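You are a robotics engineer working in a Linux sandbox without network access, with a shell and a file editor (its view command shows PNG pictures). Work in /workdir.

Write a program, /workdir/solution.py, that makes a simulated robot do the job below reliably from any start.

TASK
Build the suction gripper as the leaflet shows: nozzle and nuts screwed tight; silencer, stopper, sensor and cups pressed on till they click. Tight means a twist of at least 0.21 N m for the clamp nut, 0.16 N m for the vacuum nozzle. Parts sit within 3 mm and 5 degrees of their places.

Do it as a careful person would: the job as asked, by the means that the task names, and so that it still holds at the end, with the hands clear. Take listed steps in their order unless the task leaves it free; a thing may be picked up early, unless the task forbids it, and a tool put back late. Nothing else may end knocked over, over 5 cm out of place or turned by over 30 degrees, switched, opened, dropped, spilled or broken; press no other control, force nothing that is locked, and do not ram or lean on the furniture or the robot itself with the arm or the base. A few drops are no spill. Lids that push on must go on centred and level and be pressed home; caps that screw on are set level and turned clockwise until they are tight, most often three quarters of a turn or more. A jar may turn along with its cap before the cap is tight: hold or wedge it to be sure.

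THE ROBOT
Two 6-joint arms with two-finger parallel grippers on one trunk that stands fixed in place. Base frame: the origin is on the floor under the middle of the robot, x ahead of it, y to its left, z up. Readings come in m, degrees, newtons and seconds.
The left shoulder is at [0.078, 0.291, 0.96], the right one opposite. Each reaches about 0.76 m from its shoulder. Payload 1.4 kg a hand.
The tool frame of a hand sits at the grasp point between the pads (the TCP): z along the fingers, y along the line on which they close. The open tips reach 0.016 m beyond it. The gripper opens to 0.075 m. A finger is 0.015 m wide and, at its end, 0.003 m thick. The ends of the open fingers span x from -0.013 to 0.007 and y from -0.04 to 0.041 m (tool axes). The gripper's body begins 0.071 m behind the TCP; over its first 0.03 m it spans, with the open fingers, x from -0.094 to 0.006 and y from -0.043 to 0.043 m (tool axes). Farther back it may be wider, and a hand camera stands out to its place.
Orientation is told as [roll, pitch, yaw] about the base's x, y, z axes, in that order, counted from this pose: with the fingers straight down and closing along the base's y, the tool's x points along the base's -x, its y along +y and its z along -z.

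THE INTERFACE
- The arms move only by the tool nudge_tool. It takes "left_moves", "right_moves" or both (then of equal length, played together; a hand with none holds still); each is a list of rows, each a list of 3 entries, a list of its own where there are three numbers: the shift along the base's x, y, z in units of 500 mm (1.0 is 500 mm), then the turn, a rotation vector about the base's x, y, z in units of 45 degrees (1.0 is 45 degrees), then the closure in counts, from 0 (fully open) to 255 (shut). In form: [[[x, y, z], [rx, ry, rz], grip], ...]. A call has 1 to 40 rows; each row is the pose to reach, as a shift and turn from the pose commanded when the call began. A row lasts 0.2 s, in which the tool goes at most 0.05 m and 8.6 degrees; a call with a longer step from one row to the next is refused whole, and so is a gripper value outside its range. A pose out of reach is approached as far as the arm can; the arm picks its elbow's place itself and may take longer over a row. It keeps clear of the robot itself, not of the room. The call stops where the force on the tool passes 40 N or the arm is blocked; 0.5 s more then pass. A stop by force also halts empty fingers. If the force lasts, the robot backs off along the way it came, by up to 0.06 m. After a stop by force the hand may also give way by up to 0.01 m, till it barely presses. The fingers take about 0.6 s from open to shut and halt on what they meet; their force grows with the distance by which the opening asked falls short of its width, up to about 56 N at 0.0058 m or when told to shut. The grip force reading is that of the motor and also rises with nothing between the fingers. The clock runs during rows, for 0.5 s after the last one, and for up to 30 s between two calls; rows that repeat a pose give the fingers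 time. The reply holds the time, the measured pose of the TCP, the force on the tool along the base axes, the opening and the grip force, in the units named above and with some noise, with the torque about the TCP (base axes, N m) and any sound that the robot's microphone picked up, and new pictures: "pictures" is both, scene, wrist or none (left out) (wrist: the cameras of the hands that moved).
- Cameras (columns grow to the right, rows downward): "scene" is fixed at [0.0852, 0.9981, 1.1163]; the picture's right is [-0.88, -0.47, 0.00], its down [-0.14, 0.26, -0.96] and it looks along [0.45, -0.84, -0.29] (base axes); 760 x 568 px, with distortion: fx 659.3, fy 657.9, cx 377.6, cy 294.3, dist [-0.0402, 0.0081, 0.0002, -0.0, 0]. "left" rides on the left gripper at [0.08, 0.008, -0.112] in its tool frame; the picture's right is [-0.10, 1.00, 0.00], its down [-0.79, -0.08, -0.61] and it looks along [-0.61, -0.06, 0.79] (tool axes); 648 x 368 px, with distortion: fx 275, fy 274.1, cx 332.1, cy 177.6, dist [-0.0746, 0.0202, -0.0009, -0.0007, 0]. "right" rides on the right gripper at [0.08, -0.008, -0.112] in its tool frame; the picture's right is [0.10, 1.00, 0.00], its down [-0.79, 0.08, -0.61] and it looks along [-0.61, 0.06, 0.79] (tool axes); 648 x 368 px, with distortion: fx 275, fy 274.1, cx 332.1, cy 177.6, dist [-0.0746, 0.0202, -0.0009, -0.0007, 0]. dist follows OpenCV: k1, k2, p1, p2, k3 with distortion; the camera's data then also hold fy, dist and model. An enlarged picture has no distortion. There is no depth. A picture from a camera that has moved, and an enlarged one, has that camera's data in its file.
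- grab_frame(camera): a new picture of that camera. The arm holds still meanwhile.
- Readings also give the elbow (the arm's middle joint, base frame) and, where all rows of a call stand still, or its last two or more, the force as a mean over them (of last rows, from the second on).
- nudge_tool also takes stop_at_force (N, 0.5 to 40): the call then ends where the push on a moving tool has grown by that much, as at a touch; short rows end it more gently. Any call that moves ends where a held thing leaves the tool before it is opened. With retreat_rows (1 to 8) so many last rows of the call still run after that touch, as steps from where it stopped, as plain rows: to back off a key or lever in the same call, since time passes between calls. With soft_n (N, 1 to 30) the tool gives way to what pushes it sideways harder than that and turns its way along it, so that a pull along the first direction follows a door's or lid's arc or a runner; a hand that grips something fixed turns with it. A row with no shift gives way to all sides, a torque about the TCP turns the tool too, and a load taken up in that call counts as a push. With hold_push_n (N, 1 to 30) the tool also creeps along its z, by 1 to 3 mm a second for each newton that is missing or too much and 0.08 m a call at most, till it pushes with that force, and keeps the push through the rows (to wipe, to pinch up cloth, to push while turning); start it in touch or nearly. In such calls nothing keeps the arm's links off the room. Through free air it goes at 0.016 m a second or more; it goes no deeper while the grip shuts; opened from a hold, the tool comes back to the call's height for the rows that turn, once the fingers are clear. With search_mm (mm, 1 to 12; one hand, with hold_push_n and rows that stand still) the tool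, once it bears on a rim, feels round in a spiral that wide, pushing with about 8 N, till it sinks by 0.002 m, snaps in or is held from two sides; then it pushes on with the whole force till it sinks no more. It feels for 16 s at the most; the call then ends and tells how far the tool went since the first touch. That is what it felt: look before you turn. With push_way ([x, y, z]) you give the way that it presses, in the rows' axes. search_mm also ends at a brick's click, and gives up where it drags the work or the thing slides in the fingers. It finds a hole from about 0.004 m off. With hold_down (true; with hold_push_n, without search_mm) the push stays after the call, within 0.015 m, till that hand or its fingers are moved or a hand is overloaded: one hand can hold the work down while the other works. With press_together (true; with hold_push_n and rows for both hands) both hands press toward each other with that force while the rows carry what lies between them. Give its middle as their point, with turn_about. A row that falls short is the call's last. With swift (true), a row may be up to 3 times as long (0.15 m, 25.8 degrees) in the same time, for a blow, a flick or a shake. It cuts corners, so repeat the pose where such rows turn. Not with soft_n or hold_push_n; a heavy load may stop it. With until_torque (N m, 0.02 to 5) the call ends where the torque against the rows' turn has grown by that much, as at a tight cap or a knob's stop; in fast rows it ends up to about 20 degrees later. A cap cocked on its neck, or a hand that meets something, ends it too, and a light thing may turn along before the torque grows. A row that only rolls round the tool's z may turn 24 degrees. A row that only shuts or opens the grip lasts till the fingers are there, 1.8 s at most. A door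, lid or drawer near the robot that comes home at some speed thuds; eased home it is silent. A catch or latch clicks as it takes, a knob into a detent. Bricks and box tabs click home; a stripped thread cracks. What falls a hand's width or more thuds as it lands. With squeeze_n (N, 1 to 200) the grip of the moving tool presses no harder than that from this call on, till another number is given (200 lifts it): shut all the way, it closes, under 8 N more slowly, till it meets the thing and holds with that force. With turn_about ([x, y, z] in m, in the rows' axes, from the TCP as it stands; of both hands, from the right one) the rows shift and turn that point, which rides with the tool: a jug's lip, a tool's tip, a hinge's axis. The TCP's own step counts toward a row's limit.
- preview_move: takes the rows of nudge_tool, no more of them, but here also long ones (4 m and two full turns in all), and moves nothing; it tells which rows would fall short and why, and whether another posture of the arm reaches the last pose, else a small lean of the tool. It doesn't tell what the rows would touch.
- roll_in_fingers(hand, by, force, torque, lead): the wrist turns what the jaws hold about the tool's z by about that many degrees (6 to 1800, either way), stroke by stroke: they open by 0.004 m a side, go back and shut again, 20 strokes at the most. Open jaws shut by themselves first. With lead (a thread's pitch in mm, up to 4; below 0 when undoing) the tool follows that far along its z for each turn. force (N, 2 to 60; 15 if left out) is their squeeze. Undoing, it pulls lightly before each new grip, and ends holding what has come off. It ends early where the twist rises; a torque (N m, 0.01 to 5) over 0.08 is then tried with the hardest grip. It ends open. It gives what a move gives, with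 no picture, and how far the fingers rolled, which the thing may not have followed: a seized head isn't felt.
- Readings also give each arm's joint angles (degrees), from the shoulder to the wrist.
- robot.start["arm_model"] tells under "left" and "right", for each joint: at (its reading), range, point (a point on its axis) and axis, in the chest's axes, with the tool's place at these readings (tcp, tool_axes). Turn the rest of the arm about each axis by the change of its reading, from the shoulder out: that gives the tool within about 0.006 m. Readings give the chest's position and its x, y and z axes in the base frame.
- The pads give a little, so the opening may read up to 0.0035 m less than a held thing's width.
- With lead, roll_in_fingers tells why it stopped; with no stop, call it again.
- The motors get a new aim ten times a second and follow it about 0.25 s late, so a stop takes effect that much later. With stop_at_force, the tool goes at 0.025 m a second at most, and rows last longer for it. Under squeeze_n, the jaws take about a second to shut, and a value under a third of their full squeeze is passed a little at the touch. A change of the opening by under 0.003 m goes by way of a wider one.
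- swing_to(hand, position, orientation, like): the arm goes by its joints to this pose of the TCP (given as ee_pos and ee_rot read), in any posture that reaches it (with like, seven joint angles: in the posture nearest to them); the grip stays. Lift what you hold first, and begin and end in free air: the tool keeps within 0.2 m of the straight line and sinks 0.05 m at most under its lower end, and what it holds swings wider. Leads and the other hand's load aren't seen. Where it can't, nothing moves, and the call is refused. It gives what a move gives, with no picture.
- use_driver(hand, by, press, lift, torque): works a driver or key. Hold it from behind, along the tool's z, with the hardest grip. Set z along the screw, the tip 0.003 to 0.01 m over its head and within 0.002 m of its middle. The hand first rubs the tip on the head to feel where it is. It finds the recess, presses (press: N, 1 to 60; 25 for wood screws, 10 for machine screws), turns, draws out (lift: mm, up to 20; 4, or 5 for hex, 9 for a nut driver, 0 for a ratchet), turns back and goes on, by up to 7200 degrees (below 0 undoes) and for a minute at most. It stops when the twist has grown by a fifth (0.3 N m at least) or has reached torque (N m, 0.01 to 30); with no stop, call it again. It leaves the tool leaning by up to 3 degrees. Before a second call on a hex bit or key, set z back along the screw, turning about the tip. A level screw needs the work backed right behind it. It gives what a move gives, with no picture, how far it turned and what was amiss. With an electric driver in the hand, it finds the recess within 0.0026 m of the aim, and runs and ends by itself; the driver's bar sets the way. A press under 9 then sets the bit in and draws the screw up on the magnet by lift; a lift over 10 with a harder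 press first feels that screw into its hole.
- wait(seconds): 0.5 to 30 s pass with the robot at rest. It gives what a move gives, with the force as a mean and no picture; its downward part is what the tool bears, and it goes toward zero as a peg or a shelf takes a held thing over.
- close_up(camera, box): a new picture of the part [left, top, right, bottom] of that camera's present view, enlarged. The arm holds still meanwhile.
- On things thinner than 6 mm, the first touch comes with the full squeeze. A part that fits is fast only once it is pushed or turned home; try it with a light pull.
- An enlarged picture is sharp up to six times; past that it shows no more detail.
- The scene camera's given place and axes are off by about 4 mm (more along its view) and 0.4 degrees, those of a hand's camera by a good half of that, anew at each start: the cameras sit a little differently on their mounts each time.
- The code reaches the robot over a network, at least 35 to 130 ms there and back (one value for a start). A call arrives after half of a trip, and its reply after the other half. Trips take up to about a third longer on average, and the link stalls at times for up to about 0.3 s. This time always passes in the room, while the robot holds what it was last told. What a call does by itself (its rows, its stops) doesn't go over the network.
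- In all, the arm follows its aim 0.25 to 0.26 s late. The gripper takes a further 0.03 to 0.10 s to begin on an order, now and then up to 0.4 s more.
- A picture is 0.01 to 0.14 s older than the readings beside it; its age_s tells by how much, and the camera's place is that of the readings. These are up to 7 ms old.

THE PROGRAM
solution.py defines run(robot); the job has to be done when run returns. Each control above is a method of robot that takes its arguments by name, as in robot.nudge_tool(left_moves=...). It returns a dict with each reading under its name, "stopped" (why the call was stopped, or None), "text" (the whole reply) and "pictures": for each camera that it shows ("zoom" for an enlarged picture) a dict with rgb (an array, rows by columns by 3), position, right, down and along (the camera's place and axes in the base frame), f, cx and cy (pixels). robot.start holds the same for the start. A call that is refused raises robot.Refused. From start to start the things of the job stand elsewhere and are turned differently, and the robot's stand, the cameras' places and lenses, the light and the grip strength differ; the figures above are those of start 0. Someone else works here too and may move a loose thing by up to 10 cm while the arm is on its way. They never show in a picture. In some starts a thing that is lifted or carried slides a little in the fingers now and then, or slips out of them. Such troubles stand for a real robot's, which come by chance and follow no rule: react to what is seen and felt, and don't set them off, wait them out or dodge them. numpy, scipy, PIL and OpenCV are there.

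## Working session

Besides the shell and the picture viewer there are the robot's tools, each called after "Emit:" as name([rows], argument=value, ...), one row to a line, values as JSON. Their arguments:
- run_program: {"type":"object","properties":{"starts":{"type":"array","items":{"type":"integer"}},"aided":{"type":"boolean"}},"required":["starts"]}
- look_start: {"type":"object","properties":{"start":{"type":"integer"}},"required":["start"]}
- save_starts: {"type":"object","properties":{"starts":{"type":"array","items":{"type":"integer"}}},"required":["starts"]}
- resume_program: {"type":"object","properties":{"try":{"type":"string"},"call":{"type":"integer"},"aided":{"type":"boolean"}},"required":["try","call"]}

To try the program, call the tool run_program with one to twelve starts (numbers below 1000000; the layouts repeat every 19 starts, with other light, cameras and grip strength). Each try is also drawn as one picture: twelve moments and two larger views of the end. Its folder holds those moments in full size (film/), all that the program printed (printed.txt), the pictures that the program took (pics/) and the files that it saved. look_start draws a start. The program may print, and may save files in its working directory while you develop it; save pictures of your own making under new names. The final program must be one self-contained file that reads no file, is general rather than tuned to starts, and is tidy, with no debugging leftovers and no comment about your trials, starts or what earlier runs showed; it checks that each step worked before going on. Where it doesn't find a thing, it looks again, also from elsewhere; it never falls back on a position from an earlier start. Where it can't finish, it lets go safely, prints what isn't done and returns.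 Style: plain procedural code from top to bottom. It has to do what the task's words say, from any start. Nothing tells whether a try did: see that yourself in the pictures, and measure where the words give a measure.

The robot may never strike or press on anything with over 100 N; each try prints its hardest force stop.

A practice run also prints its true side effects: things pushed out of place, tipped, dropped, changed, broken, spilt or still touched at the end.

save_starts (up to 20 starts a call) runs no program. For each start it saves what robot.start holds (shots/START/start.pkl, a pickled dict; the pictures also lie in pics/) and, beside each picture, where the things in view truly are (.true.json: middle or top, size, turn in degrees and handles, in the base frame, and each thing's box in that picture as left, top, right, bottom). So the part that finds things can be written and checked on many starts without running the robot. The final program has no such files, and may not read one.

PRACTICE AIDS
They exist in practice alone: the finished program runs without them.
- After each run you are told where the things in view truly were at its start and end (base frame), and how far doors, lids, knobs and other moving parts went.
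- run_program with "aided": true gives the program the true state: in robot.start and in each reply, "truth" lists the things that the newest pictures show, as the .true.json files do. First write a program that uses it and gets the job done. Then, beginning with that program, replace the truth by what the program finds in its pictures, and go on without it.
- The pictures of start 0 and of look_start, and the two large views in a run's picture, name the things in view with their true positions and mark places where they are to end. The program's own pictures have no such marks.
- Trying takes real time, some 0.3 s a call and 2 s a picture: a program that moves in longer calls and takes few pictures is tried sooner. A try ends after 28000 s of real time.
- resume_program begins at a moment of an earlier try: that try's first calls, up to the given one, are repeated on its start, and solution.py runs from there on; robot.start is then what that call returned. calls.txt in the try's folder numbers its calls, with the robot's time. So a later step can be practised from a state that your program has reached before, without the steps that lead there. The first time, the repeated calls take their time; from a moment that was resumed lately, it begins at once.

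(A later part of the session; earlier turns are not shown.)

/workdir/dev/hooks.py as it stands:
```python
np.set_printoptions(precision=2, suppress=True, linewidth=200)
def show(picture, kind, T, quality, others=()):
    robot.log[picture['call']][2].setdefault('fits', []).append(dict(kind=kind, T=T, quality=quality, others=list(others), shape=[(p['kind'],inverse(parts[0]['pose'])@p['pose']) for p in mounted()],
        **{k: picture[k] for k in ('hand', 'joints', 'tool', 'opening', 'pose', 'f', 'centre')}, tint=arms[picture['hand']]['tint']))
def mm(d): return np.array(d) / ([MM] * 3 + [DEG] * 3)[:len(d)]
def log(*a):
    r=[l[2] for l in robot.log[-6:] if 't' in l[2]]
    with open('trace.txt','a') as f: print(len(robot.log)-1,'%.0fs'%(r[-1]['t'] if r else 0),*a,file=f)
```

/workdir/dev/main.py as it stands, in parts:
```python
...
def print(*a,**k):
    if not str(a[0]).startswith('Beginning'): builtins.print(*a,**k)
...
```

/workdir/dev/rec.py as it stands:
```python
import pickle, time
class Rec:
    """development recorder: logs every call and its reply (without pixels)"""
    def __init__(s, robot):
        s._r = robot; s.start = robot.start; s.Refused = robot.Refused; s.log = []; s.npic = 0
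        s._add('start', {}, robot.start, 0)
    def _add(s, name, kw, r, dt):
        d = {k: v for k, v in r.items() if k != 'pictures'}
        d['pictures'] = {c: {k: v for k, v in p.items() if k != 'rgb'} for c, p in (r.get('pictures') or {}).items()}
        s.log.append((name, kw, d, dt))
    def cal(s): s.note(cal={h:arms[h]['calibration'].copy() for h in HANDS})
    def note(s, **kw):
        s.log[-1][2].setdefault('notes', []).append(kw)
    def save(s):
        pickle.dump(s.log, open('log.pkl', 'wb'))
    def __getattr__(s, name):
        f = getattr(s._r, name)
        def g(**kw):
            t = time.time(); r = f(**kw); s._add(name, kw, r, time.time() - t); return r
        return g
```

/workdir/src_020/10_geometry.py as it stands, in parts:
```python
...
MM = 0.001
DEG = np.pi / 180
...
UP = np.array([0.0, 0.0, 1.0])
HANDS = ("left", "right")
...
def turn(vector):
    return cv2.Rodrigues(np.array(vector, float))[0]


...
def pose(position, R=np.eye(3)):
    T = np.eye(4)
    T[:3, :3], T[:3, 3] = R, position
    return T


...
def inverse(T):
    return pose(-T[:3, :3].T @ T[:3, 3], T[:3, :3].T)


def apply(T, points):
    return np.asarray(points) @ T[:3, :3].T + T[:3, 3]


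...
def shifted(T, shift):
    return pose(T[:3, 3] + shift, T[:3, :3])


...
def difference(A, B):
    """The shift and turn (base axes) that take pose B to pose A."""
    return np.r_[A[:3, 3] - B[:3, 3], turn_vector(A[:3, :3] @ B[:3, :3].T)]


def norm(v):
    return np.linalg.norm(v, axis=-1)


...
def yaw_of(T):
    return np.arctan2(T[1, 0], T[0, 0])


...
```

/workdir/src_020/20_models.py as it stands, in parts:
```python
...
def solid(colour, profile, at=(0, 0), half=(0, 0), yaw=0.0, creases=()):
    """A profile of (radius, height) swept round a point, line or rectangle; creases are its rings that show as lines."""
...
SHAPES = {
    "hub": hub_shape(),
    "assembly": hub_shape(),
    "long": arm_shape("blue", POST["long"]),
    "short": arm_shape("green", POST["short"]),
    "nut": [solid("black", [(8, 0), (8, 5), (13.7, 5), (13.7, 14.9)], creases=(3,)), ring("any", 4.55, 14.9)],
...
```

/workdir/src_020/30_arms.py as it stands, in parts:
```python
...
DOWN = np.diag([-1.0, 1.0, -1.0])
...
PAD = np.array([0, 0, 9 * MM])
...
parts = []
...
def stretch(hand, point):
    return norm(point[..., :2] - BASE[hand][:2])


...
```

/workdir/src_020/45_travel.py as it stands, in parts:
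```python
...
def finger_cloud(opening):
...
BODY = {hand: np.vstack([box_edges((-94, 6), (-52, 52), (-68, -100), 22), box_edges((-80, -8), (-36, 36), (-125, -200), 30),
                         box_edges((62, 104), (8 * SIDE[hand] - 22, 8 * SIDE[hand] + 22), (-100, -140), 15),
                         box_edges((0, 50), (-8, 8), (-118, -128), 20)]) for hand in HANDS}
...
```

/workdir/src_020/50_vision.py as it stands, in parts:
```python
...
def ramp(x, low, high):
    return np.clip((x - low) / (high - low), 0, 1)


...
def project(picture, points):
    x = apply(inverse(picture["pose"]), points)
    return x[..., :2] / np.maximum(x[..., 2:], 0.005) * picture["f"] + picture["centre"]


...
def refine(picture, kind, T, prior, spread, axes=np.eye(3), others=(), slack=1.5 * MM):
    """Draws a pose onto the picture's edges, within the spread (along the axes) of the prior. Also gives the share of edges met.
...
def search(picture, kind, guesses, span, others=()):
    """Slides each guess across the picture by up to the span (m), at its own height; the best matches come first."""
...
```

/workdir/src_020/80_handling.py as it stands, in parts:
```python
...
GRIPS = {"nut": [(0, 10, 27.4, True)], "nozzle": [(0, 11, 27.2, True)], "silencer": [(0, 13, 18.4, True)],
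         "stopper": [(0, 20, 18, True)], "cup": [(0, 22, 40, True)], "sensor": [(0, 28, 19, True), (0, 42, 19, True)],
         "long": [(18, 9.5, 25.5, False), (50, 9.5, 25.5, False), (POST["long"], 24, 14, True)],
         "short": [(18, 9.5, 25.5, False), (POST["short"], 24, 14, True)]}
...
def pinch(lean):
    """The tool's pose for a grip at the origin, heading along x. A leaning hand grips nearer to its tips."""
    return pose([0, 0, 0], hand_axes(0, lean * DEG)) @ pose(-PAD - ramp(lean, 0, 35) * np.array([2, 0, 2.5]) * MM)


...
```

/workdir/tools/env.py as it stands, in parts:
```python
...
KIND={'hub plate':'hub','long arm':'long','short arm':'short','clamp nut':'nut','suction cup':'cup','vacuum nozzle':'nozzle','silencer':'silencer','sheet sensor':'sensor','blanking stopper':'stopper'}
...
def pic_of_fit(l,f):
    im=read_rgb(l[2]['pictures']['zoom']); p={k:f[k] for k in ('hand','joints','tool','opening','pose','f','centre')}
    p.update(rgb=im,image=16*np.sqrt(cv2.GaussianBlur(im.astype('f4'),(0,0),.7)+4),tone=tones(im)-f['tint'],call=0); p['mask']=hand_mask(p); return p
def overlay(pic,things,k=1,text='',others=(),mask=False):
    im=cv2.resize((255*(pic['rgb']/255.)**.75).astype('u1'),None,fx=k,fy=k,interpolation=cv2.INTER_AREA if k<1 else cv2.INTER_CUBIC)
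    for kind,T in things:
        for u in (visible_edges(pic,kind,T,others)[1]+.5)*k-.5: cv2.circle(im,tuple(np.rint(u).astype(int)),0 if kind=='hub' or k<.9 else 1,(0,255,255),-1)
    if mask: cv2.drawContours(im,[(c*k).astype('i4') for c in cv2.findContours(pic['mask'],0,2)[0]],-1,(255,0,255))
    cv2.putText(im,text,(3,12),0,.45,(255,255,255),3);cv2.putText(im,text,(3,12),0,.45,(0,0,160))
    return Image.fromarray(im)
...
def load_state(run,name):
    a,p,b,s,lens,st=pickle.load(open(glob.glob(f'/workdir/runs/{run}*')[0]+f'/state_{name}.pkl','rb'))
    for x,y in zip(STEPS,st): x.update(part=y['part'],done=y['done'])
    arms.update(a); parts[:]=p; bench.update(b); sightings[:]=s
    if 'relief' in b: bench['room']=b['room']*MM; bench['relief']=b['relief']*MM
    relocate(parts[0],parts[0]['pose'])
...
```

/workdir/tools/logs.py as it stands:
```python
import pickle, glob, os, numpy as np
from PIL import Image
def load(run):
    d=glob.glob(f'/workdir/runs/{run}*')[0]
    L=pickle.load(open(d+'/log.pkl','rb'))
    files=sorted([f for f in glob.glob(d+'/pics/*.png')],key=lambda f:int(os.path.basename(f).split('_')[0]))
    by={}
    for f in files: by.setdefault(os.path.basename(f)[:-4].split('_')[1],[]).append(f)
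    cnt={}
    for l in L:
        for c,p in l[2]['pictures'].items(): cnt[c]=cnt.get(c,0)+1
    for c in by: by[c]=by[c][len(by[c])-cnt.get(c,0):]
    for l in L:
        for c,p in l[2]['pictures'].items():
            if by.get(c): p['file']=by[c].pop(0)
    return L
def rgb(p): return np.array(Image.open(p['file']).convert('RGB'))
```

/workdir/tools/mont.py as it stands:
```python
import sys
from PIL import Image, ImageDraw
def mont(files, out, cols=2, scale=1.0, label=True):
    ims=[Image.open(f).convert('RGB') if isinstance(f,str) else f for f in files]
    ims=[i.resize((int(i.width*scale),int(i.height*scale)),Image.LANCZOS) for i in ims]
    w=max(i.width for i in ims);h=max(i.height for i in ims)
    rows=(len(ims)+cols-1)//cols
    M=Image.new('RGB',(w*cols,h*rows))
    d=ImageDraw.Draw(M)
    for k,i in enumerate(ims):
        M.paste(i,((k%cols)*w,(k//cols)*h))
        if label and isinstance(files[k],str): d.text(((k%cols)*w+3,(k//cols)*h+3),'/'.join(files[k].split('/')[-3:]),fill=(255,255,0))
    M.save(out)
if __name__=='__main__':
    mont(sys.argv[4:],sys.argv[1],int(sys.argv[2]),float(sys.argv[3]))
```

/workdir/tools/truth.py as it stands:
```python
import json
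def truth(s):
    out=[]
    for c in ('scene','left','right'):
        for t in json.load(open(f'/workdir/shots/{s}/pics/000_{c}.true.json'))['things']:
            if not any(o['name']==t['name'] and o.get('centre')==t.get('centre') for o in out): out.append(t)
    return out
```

```bash
cd /workdir; grep -n "^PAD" src/*; cat > /tmp/a.py <<'EOF'
exec(open('/workdir/tools/env.py').read())
D=pickle.load(open('/tmp/fits_020.pkl','rb')); ims=[]
for n,i,what,l in D:
    if (n[3:],i) in (('s31',186),('s31',189),('s33',1059),('s33',1062)):
        f=l[2]['fits'][-1]; p=pic_of_fit(l,f); kind=f['kind']; tool=f['tool']
        T=tool@inverse(pose(UP*GRIPS[kind][0][1]*MM)@pinch(0)); res=[]; t=time.time()
        spread=np.array([3 * MM, 0.5 * MM, 1 * MM, 0.5 * DEG, 3 * DEG, 1 * DEG])
        for sunk in (0,.005):
          for swing in range(-40,41,10):
            G=tool @ pose(PAD + UP * sunk, turn([0, swing * DEG, 0])) @ pose(-PAD) @ inverse(tool)@T
            G=search(p,kind,[G],.008)[0]
            F,q=refine(p,kind,G,G,2*spread,tool[:3,:3],slack=3*MM); res.append((q,F,sunk,swing))
        print(n,i,'%.1fs'%(time.time()-t),np.array([r[0] for r in res]))
        q,F,*_=max(res,key=lambda r:r[0]); c=pose(UP*GRIPS[kind][0][1]*MM); print('  ',_,mm(difference(inverse(tool)@F@c,inverse(tool)@T@c)))
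        ims.append(overlay(p,[(kind,F)],1,'%.2f'%q).crop((160,0,480,372)))
mont(ims,'/tmp/m.png',4)
EOF
python3 /tmp/a.py
```

```text
src/30_arms.py:12:PAD = np.array([0, 0, 9 * MM])
020s31 186 1.1s [0.29 0.33 0.35 0.42 0.42 0.28 0.35 0.24 0.24 0.25 0.3  0.38 0.31 0.29 0.31 0.36 0.37 0.31]
   [0, -10] [ 4.56  0.51  0.06  0.07 -4.72  0.02]
020s31 189 1.1s [0.4  0.39 0.42 0.33 0.58 0.36 0.47 0.47 0.38 0.36 0.32 0.43 0.36 0.41 0.42 0.5  0.47 0.39]
   [0, 0] [ 0.96 -0.09 -2.6   0.07  0.3  -0.  ]
020s33 1059 0.7s [0.75 0.68 0.74 0.88 0.89 0.89 0.89 0.51 0.43 0.61 0.61 0.71 0.88 0.88 0.87 0.61 0.57 0.48]
   [0, 20] [-2.61 -0.23  1.06 -0.03  2.77  0.  ]
020s33 1062 0.7s [0.69 0.73 0.75 0.72 0.91 0.9  0.9  0.84 0.46 0.7  0.69 0.72 0.68 0.9  0.9  0.9  0.63 0.44]
   [0, 0] [-2.31 -0.2   0.53 -0.01  2.3   0.  ]
```

View /tmp/m.png

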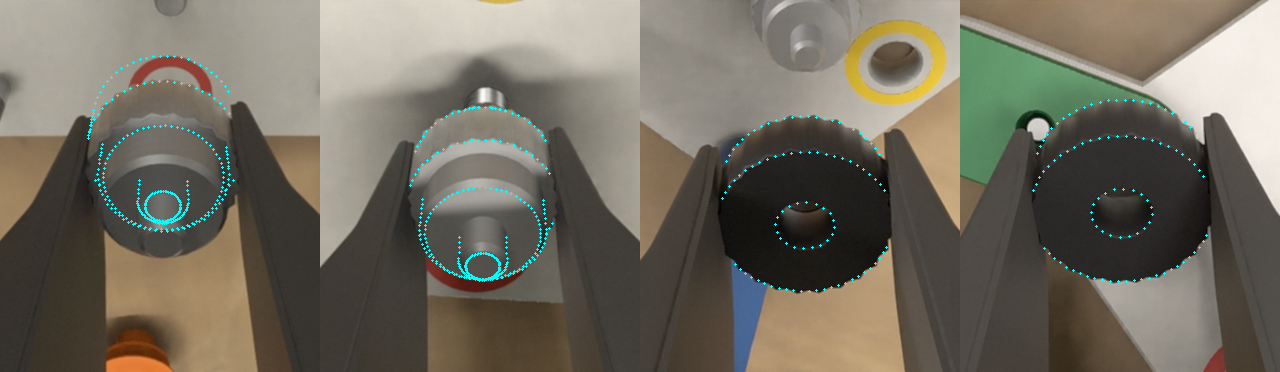

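```bash
cd /workdir; show(){ echo "-- $1"; awk -v a=$2 -v b=$3 '$1>=a && $1<=b' runs/020_start$1/trace.txt | uniq -f2| cut -c1-${4:-100}; }; show 33 293 297; show 33 560 582 170; show 26 205 210; show 23 152 222; show 35 143 152; show 36 149 155
```

```text
-- 33
293 568s   seen assembly 0.87 [-0.41 -0.79  1.06 -0.12  0.04 -0.27]
294 568s   in hand 0.65 [ 0.03  0.3   0.33 -0.01  0.44  0.57]
297 575s   in hand 0.69 [ 0.16  0.11 -0.13 -0.13  0.03  0.04]
297 575s TROUBLE the long sits badly between the fingers
-- 33
567 1008s   seen assembly 0.82 [ 0.22  0.13  0.35 -0.03  0.02 -0.11]
568 1008s   inspect short 0.57 [0.13 0.05 0.16 0.01 0.02 0.26]
569 1010s == checkpoint 5
569 1010s bring short to [0.26 0.1 ] 20 cost 4.4
569 1010s pick short [0.24 0.05 0.74] {'hand': 'left', 'lean': 0, 'rank': 1} 1.7
573 1025s   seen short 0.78 [-0.91  0.03  0.24 -0.   -0.04 -0.08]
575 1028s   seen short 0.70 [-1.4  -0.17  0.39 -0.02 -0.06  0.06]
578 1033s   width 14.8 [ 0.59 -0.45  0.89 -0.24 -0.07  0.12]
579 1036s TROUBLE the left arm was stopped: stopped in row 11 (left hand): the held thing left the tool; the commanded pose is now the measured one
-- 26
206 422s   width 26.4 [-0.58 -0.31 -0.23  0.31  0.33  0.14]
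209 429s   seen assembly 0.82 [0.57 1.55 1.36 0.17 0.09 0.39]
210 429s   in hand 0.56 [-0.53  0.22  0.42  0.16 -0.4  -0.34]
210 429s TROUBLE the nozzle sits badly between the fingers
-- 23
155 328s   seen assembly 0.24 [  1.83   2.51  -0.24   0.01   0.   -12.7 ]
157 332s   seen assembly 0.24 [ 3.4   4.5  -0.4   0.01  0.01 -9.32]
160 339s   seen assembly 0.29 [  2.94   3.45  -0.33  -0.02   0.02 -11.98]
160 339s TROUBLE the hub is no longer where it was
164 344s stand [0.47 0.23] 77 cost 1.8 []
164 344s pick hub [0.47 0.23 0.74] {'hand': 'left', 'lean': 0, 'rank': 0} -20.8
167 350s   seen assembly 0.93 [-0.6   1.8   0.03 -0.    0.02  0.12]
169 353s   seen assembly 0.90 [ 0.39  0.65  0.03 -0.    0.01  0.07]
173 361s   width 9.2 [-0.3  -1.05  0.18  0.51  0.11 -0.29]
180 374s   seen assembly 0.21 [ -3.12   2.68  -0.16   0.01   0.01 -11.54]
182 379s   seen assembly 0.23 [ 3.36  6.07 -0.25  0.   -0.01 -9.69]
185 386s   seen assembly 0.28 [  2.62   4.23  -0.05  -0.01   0.01 -12.76]
185 386s TROUBLE the hub is no longer where it was
218 446s TROUBLE the hub plate is not to be seen
222 454s stand [0.45 0.25] 57 cost 1.7 []
222 454s pick hub [0.47 0.23 0.74] {'hand': 'left', 'lean': 0, 'rank': 0} -20.8
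-- 35
144 305s   seen assembly 0.24 [-2.74  8.33 -0.41  0.01  0.01 12.54]
146 310s   seen assembly 0.22 [-2.59  8.63 -0.27 -0.    0.01 11.31]
149 316s   seen assembly 0.18 [ 3.42 -9.37 -0.18 -0.01  0.   10.65]
149 316s TROUBLE the hub is no longer where it was
-- 36
150 303s   seen assembly 0.24 [ -3.56   4.34   0.     0.02  -0.01 -11.74]
152 308s   seen assembly 0.23 [  5.51  -1.15   0.29  -0.02   0.01 -11.4 ]
155 314s   seen assembly 0.25 [ -3.51   3.43   0.26   0.01  -0.01 -11.28]
155 314s TROUBLE the hub is no longer where it was
```

```bash
cd /workdir; for s in 23 26 35 36 20 22 27 28 29 30 31 33; do echo "-- $s"; awk '$1<330' runs/020_start$s/trace.txt | grep -A0 "stand\|slid\|pick hub\|TROUBLE the hub" | uniq -f2 | cut -d' ' -f1,3- | sed "s/{'hand': //;s/, 'rank.*//" | cut -c1-70 | tr '\n' ';' | cut -c1-900; echo; done; python3 - <<'EOF'
exec(open('/workdir/tools/env.py').read())
for s in (23,26,35,36):
    load_state('020_start%d'%s,'survey'); print(s,parts[0]['pose'][:2,3],yaw_of(parts[0]['pose'])/DEG)
EOF
```

```text
-- 23
115 stand [0.46 0.24] 68 cost 3.7 ['nut'];--;134 pick hub [0.58 0.18 0.74] 'left', 'lean': 14;--;160 TROUBLE the hub is no longer where it was;164 stand [0.47 0.23] 77 cost 1.8 [];164 pick hub [0.47 0.23 0.74] 'left', 'lean': 0;--;185 TROUBLE the hub is no longer where it was;218 TROUBLE the hub plate is not to be seen;222 stand [0.45 0.25] 57 cost 1.7 [];222 pick hub [0.47 0.23 0.74] 'left', 'lean': 0;--;238   slid 11 [11.58 -6.39  0.2   0.    0.    0.82];238 stand [0.46 0.25] 57 cost 1.1 [];

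-- 26
119 stand [0.42 0.17] 98 cost 3.9 ['long'];--;138 pick hub [0.56 0.09 0.74] 'left', 'lean': 14;--;167 TROUBLE the hub is no longer where it was;179 stand [0.43 0.18] 95 cost 1.7 [];179 pick hub [0.43 0.16 0.74] 'left', 'lean': 0;--;195   slid 11 [ 3.62 -7.42 -0.13  0.    0.   -4.91];195 stand [0.44 0.18] 90 cost 0.0 [];--;223 stand [0.44 0.18] 91 cost 0.0 [];

-- 35
107 stand [0.39 0.09] -91 cost 3.6 ['short'];--;127 pick hub [0.49 0.05 0.74] 'left', 'lean': 7;--;149 TROUBLE the hub is no longer where it was;166 stand [0.39 0.08] -110 cost 1.8 [];166 pick hub [0.39 0.08 0.74] 'left', 'lean': 0;--;190 TROUBLE the hub is no longer where it was;194 stand [0.4 0.1] -100 cost 1.7 [];194 pick hub [0.4  0.08 0.74] 'left', 'lean': 0;--;208   slid 11 [ 1.48 -7.02  0.33  0.    0.    3.49];208 stand [0.4 0.1] -96 cost 0.0 [];

-- 36
109 stand [0.38 0.08] 166 cost 4.2 ['nut'];--;129 pick hub [0.54 0.04 0.74] 'left', 'lean': 14;--;155 TROUBLE the hub is no longer where it was;170 stand [0.38 0.08] 146 cost 1.2 ['cup'];

-- 20
119 stand [0.42 0.11] 72 cost 1.8 [];119 pick hub [0.44 0.09 0.74] 'left', 'lean': 0;--;137   slid 11 [ 9.82 -4.03  0.02  0.    0.    6.86];137 stand [0.43 0.11] 79 cost 1.6 [];

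-- 22
120 stand [ 0.38 -0.03] -95 cost 2.0 [];120 pick hub [ 0.44 -0.05  0.74] 'right', 'lean': 0;--;135   slid 11 [10.36  0.43  0.24  0.    0.   -1.21];135 stand [ 0.39 -0.03] -97 cost 0.4 [];

-- 27
116 stand [0.37 0.01] -89 cost 1.8 [];116 pick hub [0.41 0.03 0.74] 'left', 'lean': 0;--;132   slid 11 [9.14 1.66 0.1  0.   0.   1.17];132 stand [0.38 0.01] -88 cost 0.0 [];

-- 28
128 stand [0.43 0.25] 176 cost 1.0 ['short'];

-- 29
113 stand [0.43 0.19] 129 cost 6.1 ['long', 'short', 'nut'];--;169 pick hub [0.61 0.05 0.74] 'left', 'lean': 28;--;188   slid 11 [ 2.   -4.21 -0.45  0.    0.   -2.89];188 stand [0.43 0.19] 126 cost 0.2 [];

-- 30
107 stand [0.39 0.1 ] -88 cost 4.8 ['short', 'stopper'];--;141 pick hub [0.61 0.12 0.74] 'left', 'lean': 28;--;160   slid 11 [7.35 1.31 1.04 0.   0.   0.36];160 stand [0.4 0.1] -87 cost 1.3 ['long'];--;233 stand [0.4  0.11] -87 cost 0.2 [];

-- 31
118 stand [0.46 0.3 ] -101 cost 2.9 ['nut'];--;135 pick hub [0.5  0.28 0.74] 'left', 'lean': 0;--;149   slid 11 [12.74 -5.44 -0.38  0.    0.    4.16];149 stand [0.48 0.29] -97 cost 1.7 ['short'];--;292 stand [0.48 0.29] -97 cost 0.8 [];

-- 33
110 stand [ 0.39 -0.09] 74 cost 2.4 [];110 pick hub [ 0.43 -0.05  0.74] 'right', 'lean': 0;--;129   slid 11 [ 6.29  5.31 -0.17  0.    0.    1.16];129 stand [ 0.4  -0.08] 75 cost 2.0 [];--;310 stand [ 0.4  -0.08] 75 cost 2.3 [];

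23 [0.58 0.18] 7.71978924019391
26 [0.56 0.09] 22.887744090487274
35 [0.49 0.05] -15.59192184593731
36 [0.54 0.04] 90.83201471618844
```

```bash
cd /workdir; cat src/30_arms.py | sed -n 1,116p; cat > /tmp/a.py <<'EOF'
exec(open('/workdir/tools/env.py').read())
for s,c in ((20,357),(30,218),(33,399)):
    L=load_log('020_start%d'%s); print(s)
    for i in range(c-5,c+1):
        d=L[i][2]; n=d.get('note',d)
        if 'q' in n: print(' ',i,n['q']/DEG,n['T'][:3,3]/MM)
EOF
grep -n "def note" -A3 dev/rec.py; python3 /tmp/a.py
```

```text
# ---------------------------------------------------------------- the arms' geometry
# Joints, in radians: base, shoulder, elbow, wrist pitch, wrist tilt, roll.

DOWN = np.diag([-1.0, 1.0, -1.0])
BASE = {hand: np.array([0.06, 0.3 * SIDE[hand], 0.0]) for hand in HANDS}
JOINT_POINTS = np.array([[0, 0, 0.96], [0.02, 0, 0.96], [0.02, 0, 1.224], [0.265, 0, 1.284], [0.265, 0, 1.21], [0.265, 0, 1.175]])
JOINT_AXES = np.array([[0, 0, 1.0], [0, 1, 0], [0, 1, 0], [0, 1, 0], [1, 0, 0], [0, 0, 1]])
JOINT_ZERO = np.array([0, 0, 90, 90, 0, 0]) * DEG
TCP_AT_ZERO = np.array([0.221, 0, 1.0437])
PAD = np.array([0, 0, 9 * MM])
LOWEST = np.array([-100, -40, 24, -80, -70, -113]) * DEG
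HIGHEST = np.array([100, 112, 165, 80, 70, 113]) * DEG
STIFFNESS = np.array([80, 80, 80, 10, 10, 10.0])
LAG = np.array([0.35, 0.3, 0.3, 0.55, 0.6, 0.58]) * DEG
LAG_PER_BURDEN = np.array([[0, 0.09, 0.06, 0.33, 0, 0], [0, 0.12, 0.115, 0.37, 0, 0]]) * DEG

# Calibration: joint offsets, flex of three joints under gravity, the camera's seat, and its depth scale.
CALIBRATION_SPREAD = np.r_[np.array([1, 2, 2, 3, 3, 4, 0.12, 0.15, 0.7]) * DEG, [4 * MM] * 3, [0.4 * DEG] * 3, 0.006]

robot = None
arms = {}
parts = []
bench = {}
sightings = []
sounds = []


def new_arm():
    return dict(command=None, joints=None, opening=0.075, grip=0, load=None, adrift=True, parked=False,
                calibration=np.zeros(len(CALIBRATION_SPREAD)), tint=np.zeros(3), friction=np.ones((2, 6)))


def chain(hand, q):
    """The tool's pose and each joint's point and axis."""
    R, t, points, axes = np.eye(3), BASE[hand], [], []
    for point, axis, angle in zip(JOINT_POINTS, JOINT_AXES, q - JOINT_ZERO):
        points.append(R @ point + t)
        axes.append(R @ axis)
        step = turn(axis * angle)
        t, R = t + R @ (point - step @ point), R @ step
    return pose(R @ TCP_AT_ZERO + t, R @ DOWN), np.array(points), np.array(axes)


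def burden(q):
    """The torque (N m) that gravity puts on each joint."""
    wrist = 0.1 + 1.5 * np.sin(q[..., 1] + q[..., 2] + q[..., 3])
    elbow = wrist + 5.1 * np.sin(q[..., 1] + q[..., 2] - 13.8 * DEG)
    none = 0 * wrist
    return np.stack([none, elbow + 8.4 * np.sin(q[..., 1]), elbow, wrist, none, none], -1)


def bend(q, calibration):
    """How far the links truly stand from what the motors read."""
    flex = np.r_[0, calibration[6:9] + np.array([0.06, 0.03, 0.5]) * DEG, 0, 0]
    return calibration[:6] + (burden(q) - [0, 9, 5, 0.4, 0, 0]) * flex


def tool_pose(hand, q=None):
    q = arms[hand]["joints"] if q is None else q
    return chain(hand, q + bend(q, arms[hand]["calibration"]))[0]


def jacobian(hand, q, point):
    _, points, axes = chain(hand, q + bend(q, arms[hand]["calibration"]))
    return np.vstack([np.cross(axes, point - points).T, axes.T])


def camera_seat(hand, calibration):
    s = SIDE[hand]
    axes = np.array([[-0.0978 * s, 0.9952, 0], [-0.7872, -0.0774 * s, -0.6118], [-0.6089, -0.0598 * s, 0.791]]).T
    return nudged(pose([0.08, 0.008 * s, -0.112], Rotation.from_matrix(axes).as_matrix()), calibration[9:15])


def solve(hand, T):
    """Motor angles for one or many true tool poses, and how far they stay within the joints' range."""
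    wrist = T[..., :3, 3] - 0.044 * T[..., :3, 0] - 0.1663 * T[..., :3, 2] - BASE[hand]
    base = np.arctan2(wrist[..., 1], wrist[..., 0])
    R = T[..., :3, :3] @ DOWN
    c, s = np.cos(base)[..., None], np.sin(base)[..., None]
    ahead, aside = c * R[..., 0, :] + s * R[..., 1, :], c * R[..., 1, :] - s * R[..., 0, :]
    pitch = np.arctan2(ahead[..., 2], R[..., 2, 2])
    out = norm(wrist[..., :2]) + 0.074 * np.sin(pitch) - 0.02
    rise = wrist[..., 2] + 0.074 * np.cos(pitch) - 0.96
    upper, fore = 0.264, np.hypot(0.245, 0.06)
    fold = np.arccos(np.clip((out ** 2 + rise ** 2 - upper ** 2 - fore ** 2) / (2 * upper * fore), -1, 1))
    shoulder = np.arctan2(out, rise) - np.arctan2(fore * np.sin(fold), upper + fore * np.cos(fold))
    elbow = fold + np.arctan2(0.06, 0.245)
    true = np.stack([base, shoulder, elbow, pitch - shoulder - elbow + np.pi, -np.arcsin(np.clip(aside[..., 2], -1, 1)),
                     np.arctan2(aside[..., 0], aside[..., 1])], -1)
    q = true
    for _ in range(3):
        q = true - bend(q, arms[hand]["calibration"])
    return q, np.minimum(q - LOWEST, HIGHEST - q).min(-1)


def bearing(hand, point):
    return np.arctan2(point[..., 1] - BASE[hand][1], point[..., 0] - BASE[hand][0])


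def stretch(hand, point):
    return norm(point[..., :2] - BASE[hand][:2])


def nearer_hand(point):
    return "left" if point[1] > 0 else "right"


def hand_axes(yaw, lean):
    """Fingers down and closing level, heading along yaw, with the tips swung forward by lean."""
    return turn(UP * yaw) @ turn([0, -lean, 0]) @ DOWN


def finger_point(x, thick, z, side, opening):
    return np.array([x * MM, side * (opening / 2 + thick * MM), z * MM])
12:    def note(s, **kw):
13-        s.log[-1][2].setdefault('notes', []).append(kw)
14-    def save(s):
15-        pickle.dump(s.log, open('log.pkl', 'wb'))
20
30
33
```

```bash
cd /workdir; cat > /tmp/a.py <<'EOF'
exec(open('/workdir/tools/env.py').read())
for s,c in ((20,357),(30,218),(33,399)):
    L=load_log('020_start%d'%s); print(s)
    for i in range(c-5,c+1):
        for n in L[i][2].get('notes',[]):
            if 'q' in n: print(' ',i,n['q']/DEG,n['T'][:3,3]/MM)
S=[]
for s in (20,23,27,30,33,36):
    L=load_log('020_start%d'%s)
    S+=[n['settle'] for l in L for n in l[2].get('notes',[]) if 'settle' in n]
S=np.array(S)
for a in np.unique(S[:,2]): print(a,(S[:,2]==a).sum(),np.bincount(S[S[:,2]==a,0].astype(int)))
EOF
python3 /tmp/a.py
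```

```text
20
  352 [-36.69  75.2   25.8   81.81  -1.59 -27.1 ] [451.32  27.82 800.25]
  353 [-36.7   75.21  25.07  81.15  -1.6  -27.11] [455.63  24.37 802.26]
  354 [-36.7   75.37  23.08  82.38  -1.6  -27.1 ] [457.27  23.11 809.06]
  355 [-36.67  77.3   23.1   82.11  -1.56 -27.12] [454.19  25.96 793.23]
  356 [-36.65  77.39  22.29  82.68  -1.7  -27.13] [454.46  25.47 795.81]
  357 [-36.71  77.28  22.9   82.3   -1.69 -27.1 ] [453.81  25.38 794.21]
30
  213 [50.53 49.92 78.51 22.   -1.1   5.48] [400.96 101.64 790.82]
  214 [50.53 49.94 78.51 22.   -1.1   5.48] [400.96 101.64 790.73]
  215 [50.53 49.91 78.56 21.97 -1.1   5.48] [400.94 101.52 790.73]
  216 [50.53 49.89 78.6  21.99 -1.1   5.48] [400.76 101.36 790.72]
  217 [50.48 49.89 78.6  21.99 -1.1   5.51] [401.14 101.07 790.72]
  218 [50.57 49.89 78.6  21.99 -1.1   5.51] [400.54 101.57 790.72]
33
  394 [-60.23  76.02  22.01  82.7   -9.73 -78.23] [ 332.86 -139.91  802.08]
  395 [-60.28  75.28  25.19  80.31  -9.63 -78.31] [ 332.57 -139.79  794.66]
  396 [-60.27  75.1   23.69  81.99  -9.68 -78.31] [ 332.2  -139.24  802.87]
  397 [-60.34  74.8   24.88  80.96  -9.63 -78.37] [ 332.11 -139.99  800.3 ]
  398 [-60.3   74.63  24.84  81.25  -9.63 -78.49] [ 332.11 -139.35  801.98]
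  399 [-60.28  73.93  23.69  81.75  -9.59 -78.19] [ 334.3  -142.63  813.11]
0.00025 176 [ 7  9 24 22 20 15 21 11 12 11  6  6  4  1  3  2  0  1  0  1]
0.0007 118 [15 25 35 16 13  6  5  2  1]
0.0009000000000000001 315 [ 93 109  89  19   5]
```

```bash
cd /workdir; cat tools/truth.py; ls shots | tr '\n' ' '; cat > /tmp/a.py <<'EOF'
exec(open('/workdir/tools/env.py').read())
R=[]
for s in range(19):
    for t in truth(s):
        if t['name'] in KIND:
            c=np.array(t['centre']); d=min(stretch(h,c) for h in HANDS); R.append((round(d,3),s,KIND[t['name']],c.round(2).tolist()))
R.sort(reverse=True); print(*R[:14],sep='\n'); print(*R[-5:],sep='\n')
EOF
python3 /tmp/a.py; ls runs/020_start27/film | head -20; python3 - <<'EOF'
from PIL import Image
im=Image.open('/workdir/start0/pics/000_scene.png'); print(im.size)
EOF
```

```text
import json
def truth(s):
    out=[]
    for c in ('scene','left','right'):
        for t in json.load(open(f'/workdir/shots/{s}/pics/000_{c}.true.json'))['things']:
            if not any(o['name']==t['name'] and o.get('centre')==t.get('centre') for o in out): out.append(t)
    return out
0 1 10 11 12 13 14 15 16 17 18 19 2 3 4 5 6 7 8 9 (np.float64(0.744), 13, 'nozzle', [0.8, -0.34, 0.76])
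(np.float64(0.715), 12, 'cup', [0.74, -0.09, 0.75])
(np.float64(0.701), 7, 'silencer', [0.72, -0.06, 0.75])
(np.float64(0.698), 16, 'short', [0.76, 0.34, 0.76])
(np.float64(0.691), 11, 'cup', [0.75, -0.29, 0.75])
(np.float64(0.691), 10, 'cup', [0.75, -0.22, 0.75])
(np.float64(0.683), 14, 'nozzle', [0.74, -0.32, 0.76])
(np.float64(0.681), 13, 'long', [0.74, 0.37, 0.76])
(np.float64(0.68), 4, 'long', [0.71, 0.49, 0.76])
(np.float64(0.678), 7, 'long', [0.74, 0.33, 0.76])
(np.float64(0.676), 1, 'long', [0.73, 0.37, 0.76])
(np.float64(0.675), 4, 'nozzle', [0.69, -0.06, 0.76])
(np.float64(0.657), 9, 'silencer', [0.7, -0.13, 0.75])
(np.float64(0.657), 9, 'long', [0.67, 0.54, 0.76])
(np.float64(0.214), 8, 'cup', [0.25, -0.2, 0.75])
(np.float64(0.208), 3, 'nozzle', [0.27, -0.3, 0.76])
(np.float64(0.207), 18, 'short', [0.25, 0.22, 0.76])
(np.float64(0.197), 18, 'nut', [0.24, -0.21, 0.75])
(np.float64(0.182), 14, 'nut', [0.24, -0.3, 0.75])
00_0s.png
01_60s.png
02_156s.png
03_261s.png
04_408s.png
05_630s.png
06_966s.png
07_1190s.png
08_1473s.png
09_1815s.png
10_2481s.png
11_2886s.png
(760, 568)
```

```bash
cd /workdir; cat > /tmp/a.py <<'EOF'
exec(open('/workdir/tools/env.py').read())
ims=[]
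for s in (0,5):
    st=pickle.load(open('shots/%d/start.pkl'%s,'rb')); p=st['pictures']['scene']
    T=pose(st['left_ee_pos'],Rotation.from_euler('xyz',st['left_ee_rot'],degrees=True).as_matrix()@DOWN)
    P=dict(pose=pose(p['position'],np.array([p['right'],p['down'],p['along']]).T),f=p['f'],centre=np.array([p['cx'],p['cy']]))
    uv=project(P,apply(T,np.vstack([BODY['left'],finger_cloud(.075)]))); c=uv.mean(0).astype(int)+[0,-25]
    x0,y0=max(c[0]-110,0),max(c[1]-100,0); im=cv2.resize(np.asarray(p['rgb'])[y0:y0+200,x0:x0+220],None,fx=2.8,fy=2.8,interpolation=cv2.INTER_CUBIC)
    im=(255*(im/255.)**.6).astype('u1')
    for u in (uv-[x0,y0])*2.8: cv2.circle(im,tuple(u.astype(int)),1,(0,255,255),-1)
    ims.append(Image.fromarray(im))
mont(ims,'/tmp/m.png',2)
EOF
python3 /tmp/a.py
```

```text
(no output)
```

View /tmp/m.png

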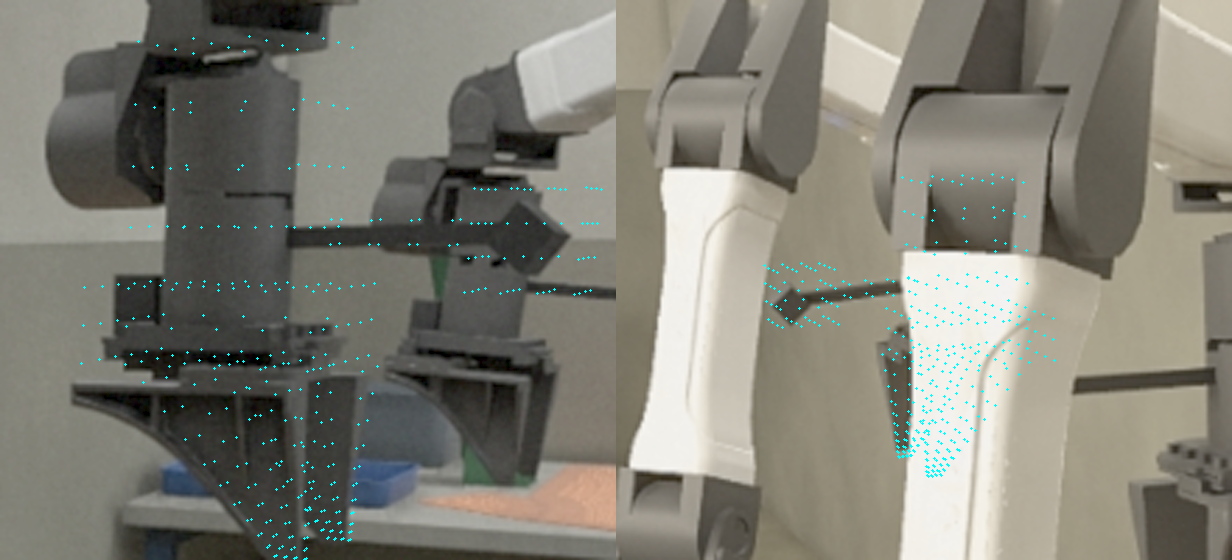

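```bash
cd /workdir; cat >> tools/env.py <<'EOF'
def use_shape(f): SHAPES['assembly']=SHAPES['hub']+[dict(p,frame=T@p['frame']) for kk,T in f['shape'] for p in SHAPES[kk]]
EOF
cat > /tmp/a.py <<'EOF'
exec(open('/workdir/tools/env.py').read())
D=pickle.load(open('/tmp/fits_020.pkl','rb')); R={}
for n,i,what,l in D:
    f=l[2]['fits'][-1]
    if what=='aim' and f['others'][-1][0] in('nut','nozzle'):
        use_shape(f); p=pic_of_fit(l,f); kind,H=f['others'][-1]; s=H[:3,3]-p['pose'][:3,3]
        G=shifted(f['T'],UP*-3*MM)
        F,q=refine(p,'assembly',G,G,[2*MM,2*MM,4*MM,.5*DEG,.5*DEG,.5*DEG],others=f['others'],slack=4*MM)
        d=(inverse(F)@H-inverse(f['T'])@H)[:3,3]/MM
        R.setdefault((kind,n),[]).append([norm(d[:2]),d[2],q])
for k,v in sorted(R.items()): print(k,np.array(v)[:,1].round(1),np.array(v)[:,0].max().round(1))
EOF
python3 /tmp/a.py > /tmp/a.out & cat > /tmp/b.py <<'EOF'
exec(open('/workdir/tools/env.py').read())
D=pickle.load(open('/tmp/fits_020.pkl','rb'))
S=[(what,pic_of_fit(l,f),f) for n,i,what,l in D for f in l[2]['fits'][:1] if f['kind']=='nozzle' and f['quality']>.4 and (what=='in' and n!='020s31' or what=='seen' and i%2 or what=='inspect' and i%5==0)]
def score():
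    Q={}
    for what,p,f in S:
        Q.setdefault(what,[]).append(refine(p,'nozzle',f['T'],f['T'],[1.5*MM]*3+[1.5*DEG]*3,others=f['others'],slack=MM)[1])
    return {k:np.mean(v).round(3).item() for k,v in Q.items()}
def mk(r0=11,z0=5,r1=13.6,z1=16.6,r2=11,z2=24.8,r3=10,z3=25.8,r4=4,z4=32.8,r5=2.8,z5=34,cr=(3,6,9)):
    SHAPES['nozzle']=[solid('steel',[(r0,0),(r0,z0),(r1,z0),(r1,z1),(r2,z1),(r2,z2),(r3,z3),(r4,z3),(r4,z4),(r5,z5)],creases=cr)]
print(len(S),score())
old=likeness
def likeness(t,c): return ramp(np.hypot(t[...,0],t[...,1]),.31,.17)*ramp(t[...,2],-1.7,-1.2) if c=='steel' else old(t,c)
print('dark',score())
for cr in ((3,5,6,9),(3,6),(3,5,9),(6,9),(3,6,8)): mk(cr=cr); print(cr,score())
P=dict(r0=11,z0=5,r1=13.6,z1=16.6,r2=11,z2=24.8,r3=10,z3=25.8,r4=4,z4=32.8,r5=2.8,z5=34); mk(**P); best=np.mean(list(score().values()))
for k in P:
    for d in (.3,-.3):
        for _ in range(4):
            mk(**dict(P,**{k:P[k]+d})); s=np.mean(list(score().values()))
            if s<best+.002: break
            best=s;P[k]+=d
        if _: break
mk(**P); print(P,score())
EOF
python3 /tmp/b.py; wait; cat /tmp/a.out
```

```text
81 {'seen': 0.739, 'in': 0.589, 'inspect': 0.71}
dark {'seen': 0.817, 'in': 0.823, 'inspect': 0.847}
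(3, 5, 6, 9) {'seen': 0.827, 'in': 0.818, 'inspect': 0.857}
(3, 6) {'seen': 0.823, 'in': 0.811, 'inspect': 0.862}
(3, 5, 9) {'seen': 0.856, 'in': 0.82, 'inspect': 0.855}
(6, 9) {'seen': 0.811, 'in': 0.817, 'inspect': 0.853}
(3, 6, 8) {'seen': 0.824, 'in': 0.812, 'inspect': 0.867}
{'r0': 11, 'z0': 5, 'r1': 13.6, 'z1': 16.900000000000002, 'r2': 10.7, 'z2': 24.5, 'r3': 10, 'z3': 25.8, 'r4': 4, 'z4': 32.8, 'r5': 3.0999999999999996, 'z5': 33.7} {'seen': 0.839, 'in': 0.838, 'inspect': 0.865}
('nozzle', '020s20') [-0.1 -0.1] 0.1
('nozzle', '020s22') [-0.1 -0.2] 0.1
('nozzle', '020s23') [0.1 0.1] 0.0
('nozzle', '020s26') [ 0.  -0.2] 0.1
('nozzle', '020s27') [0.1 0.1] 0.1
('nozzle', '020s28') [ 0. -0.] 0.0
('nozzle', '020s29') [-0.   0.1] 0.1
('nozzle', '020s30') [0.  0.4 0.2] 0.3
('nozzle', '020s31') [0.1 0.2] 0.1
('nozzle', '020s33') [ 0.1 -0.2] 0.1
('nozzle', '020s35') [0.2 0.2] 0.1
('nozzle', '020s36') [0.1 0.1] 0.1
('nut', '020s20') [-1.1 -0.3  0.3  0.  -0.5 -0.3  0.5  0.5] 0.4
('nut', '020s23') [-0.2  0.  -0.1 -0.   0.3  0.2  0.3  0.2] 0.3
('nut', '020s26') [ 0.  -0.   0.  -0.3 -0.8 -0.7  0.4  0.3] 0.4
('nut', '020s27') [ 0.  -0.1 -0.6 -0.6  0.1  0.1  0.7  0.3] 0.9
('nut', '020s28') [-1.  -0.8 -0.5 -0.6  0.5  0.1 -0.2 -0.3] 0.3
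('nut', '020s29') [ 0.1 -0.  -0.1 -0.1 -0.6 -0.4  0.3  0.   0.   0.1] 0.5
('nut', '020s30') [-0.8 -0.5  0.3  0.3  0.1 -0.1  0.2 -0. ] 0.5
('nut', '020s33') [ 0.9  0.1 -0.3  0.1 -2.7 -2.7 -0.4  0. ] 1.0
('nut', '020s35') [-0.2 -0.5  0.1  0.1 -0.5 -0.3 -0.3 -0.1] 0.5
('nut', '020s36') [ 0.  -0.1 -1.2 -1.  -0.8 -0.9 -0.6 -0.7] 0.6
```

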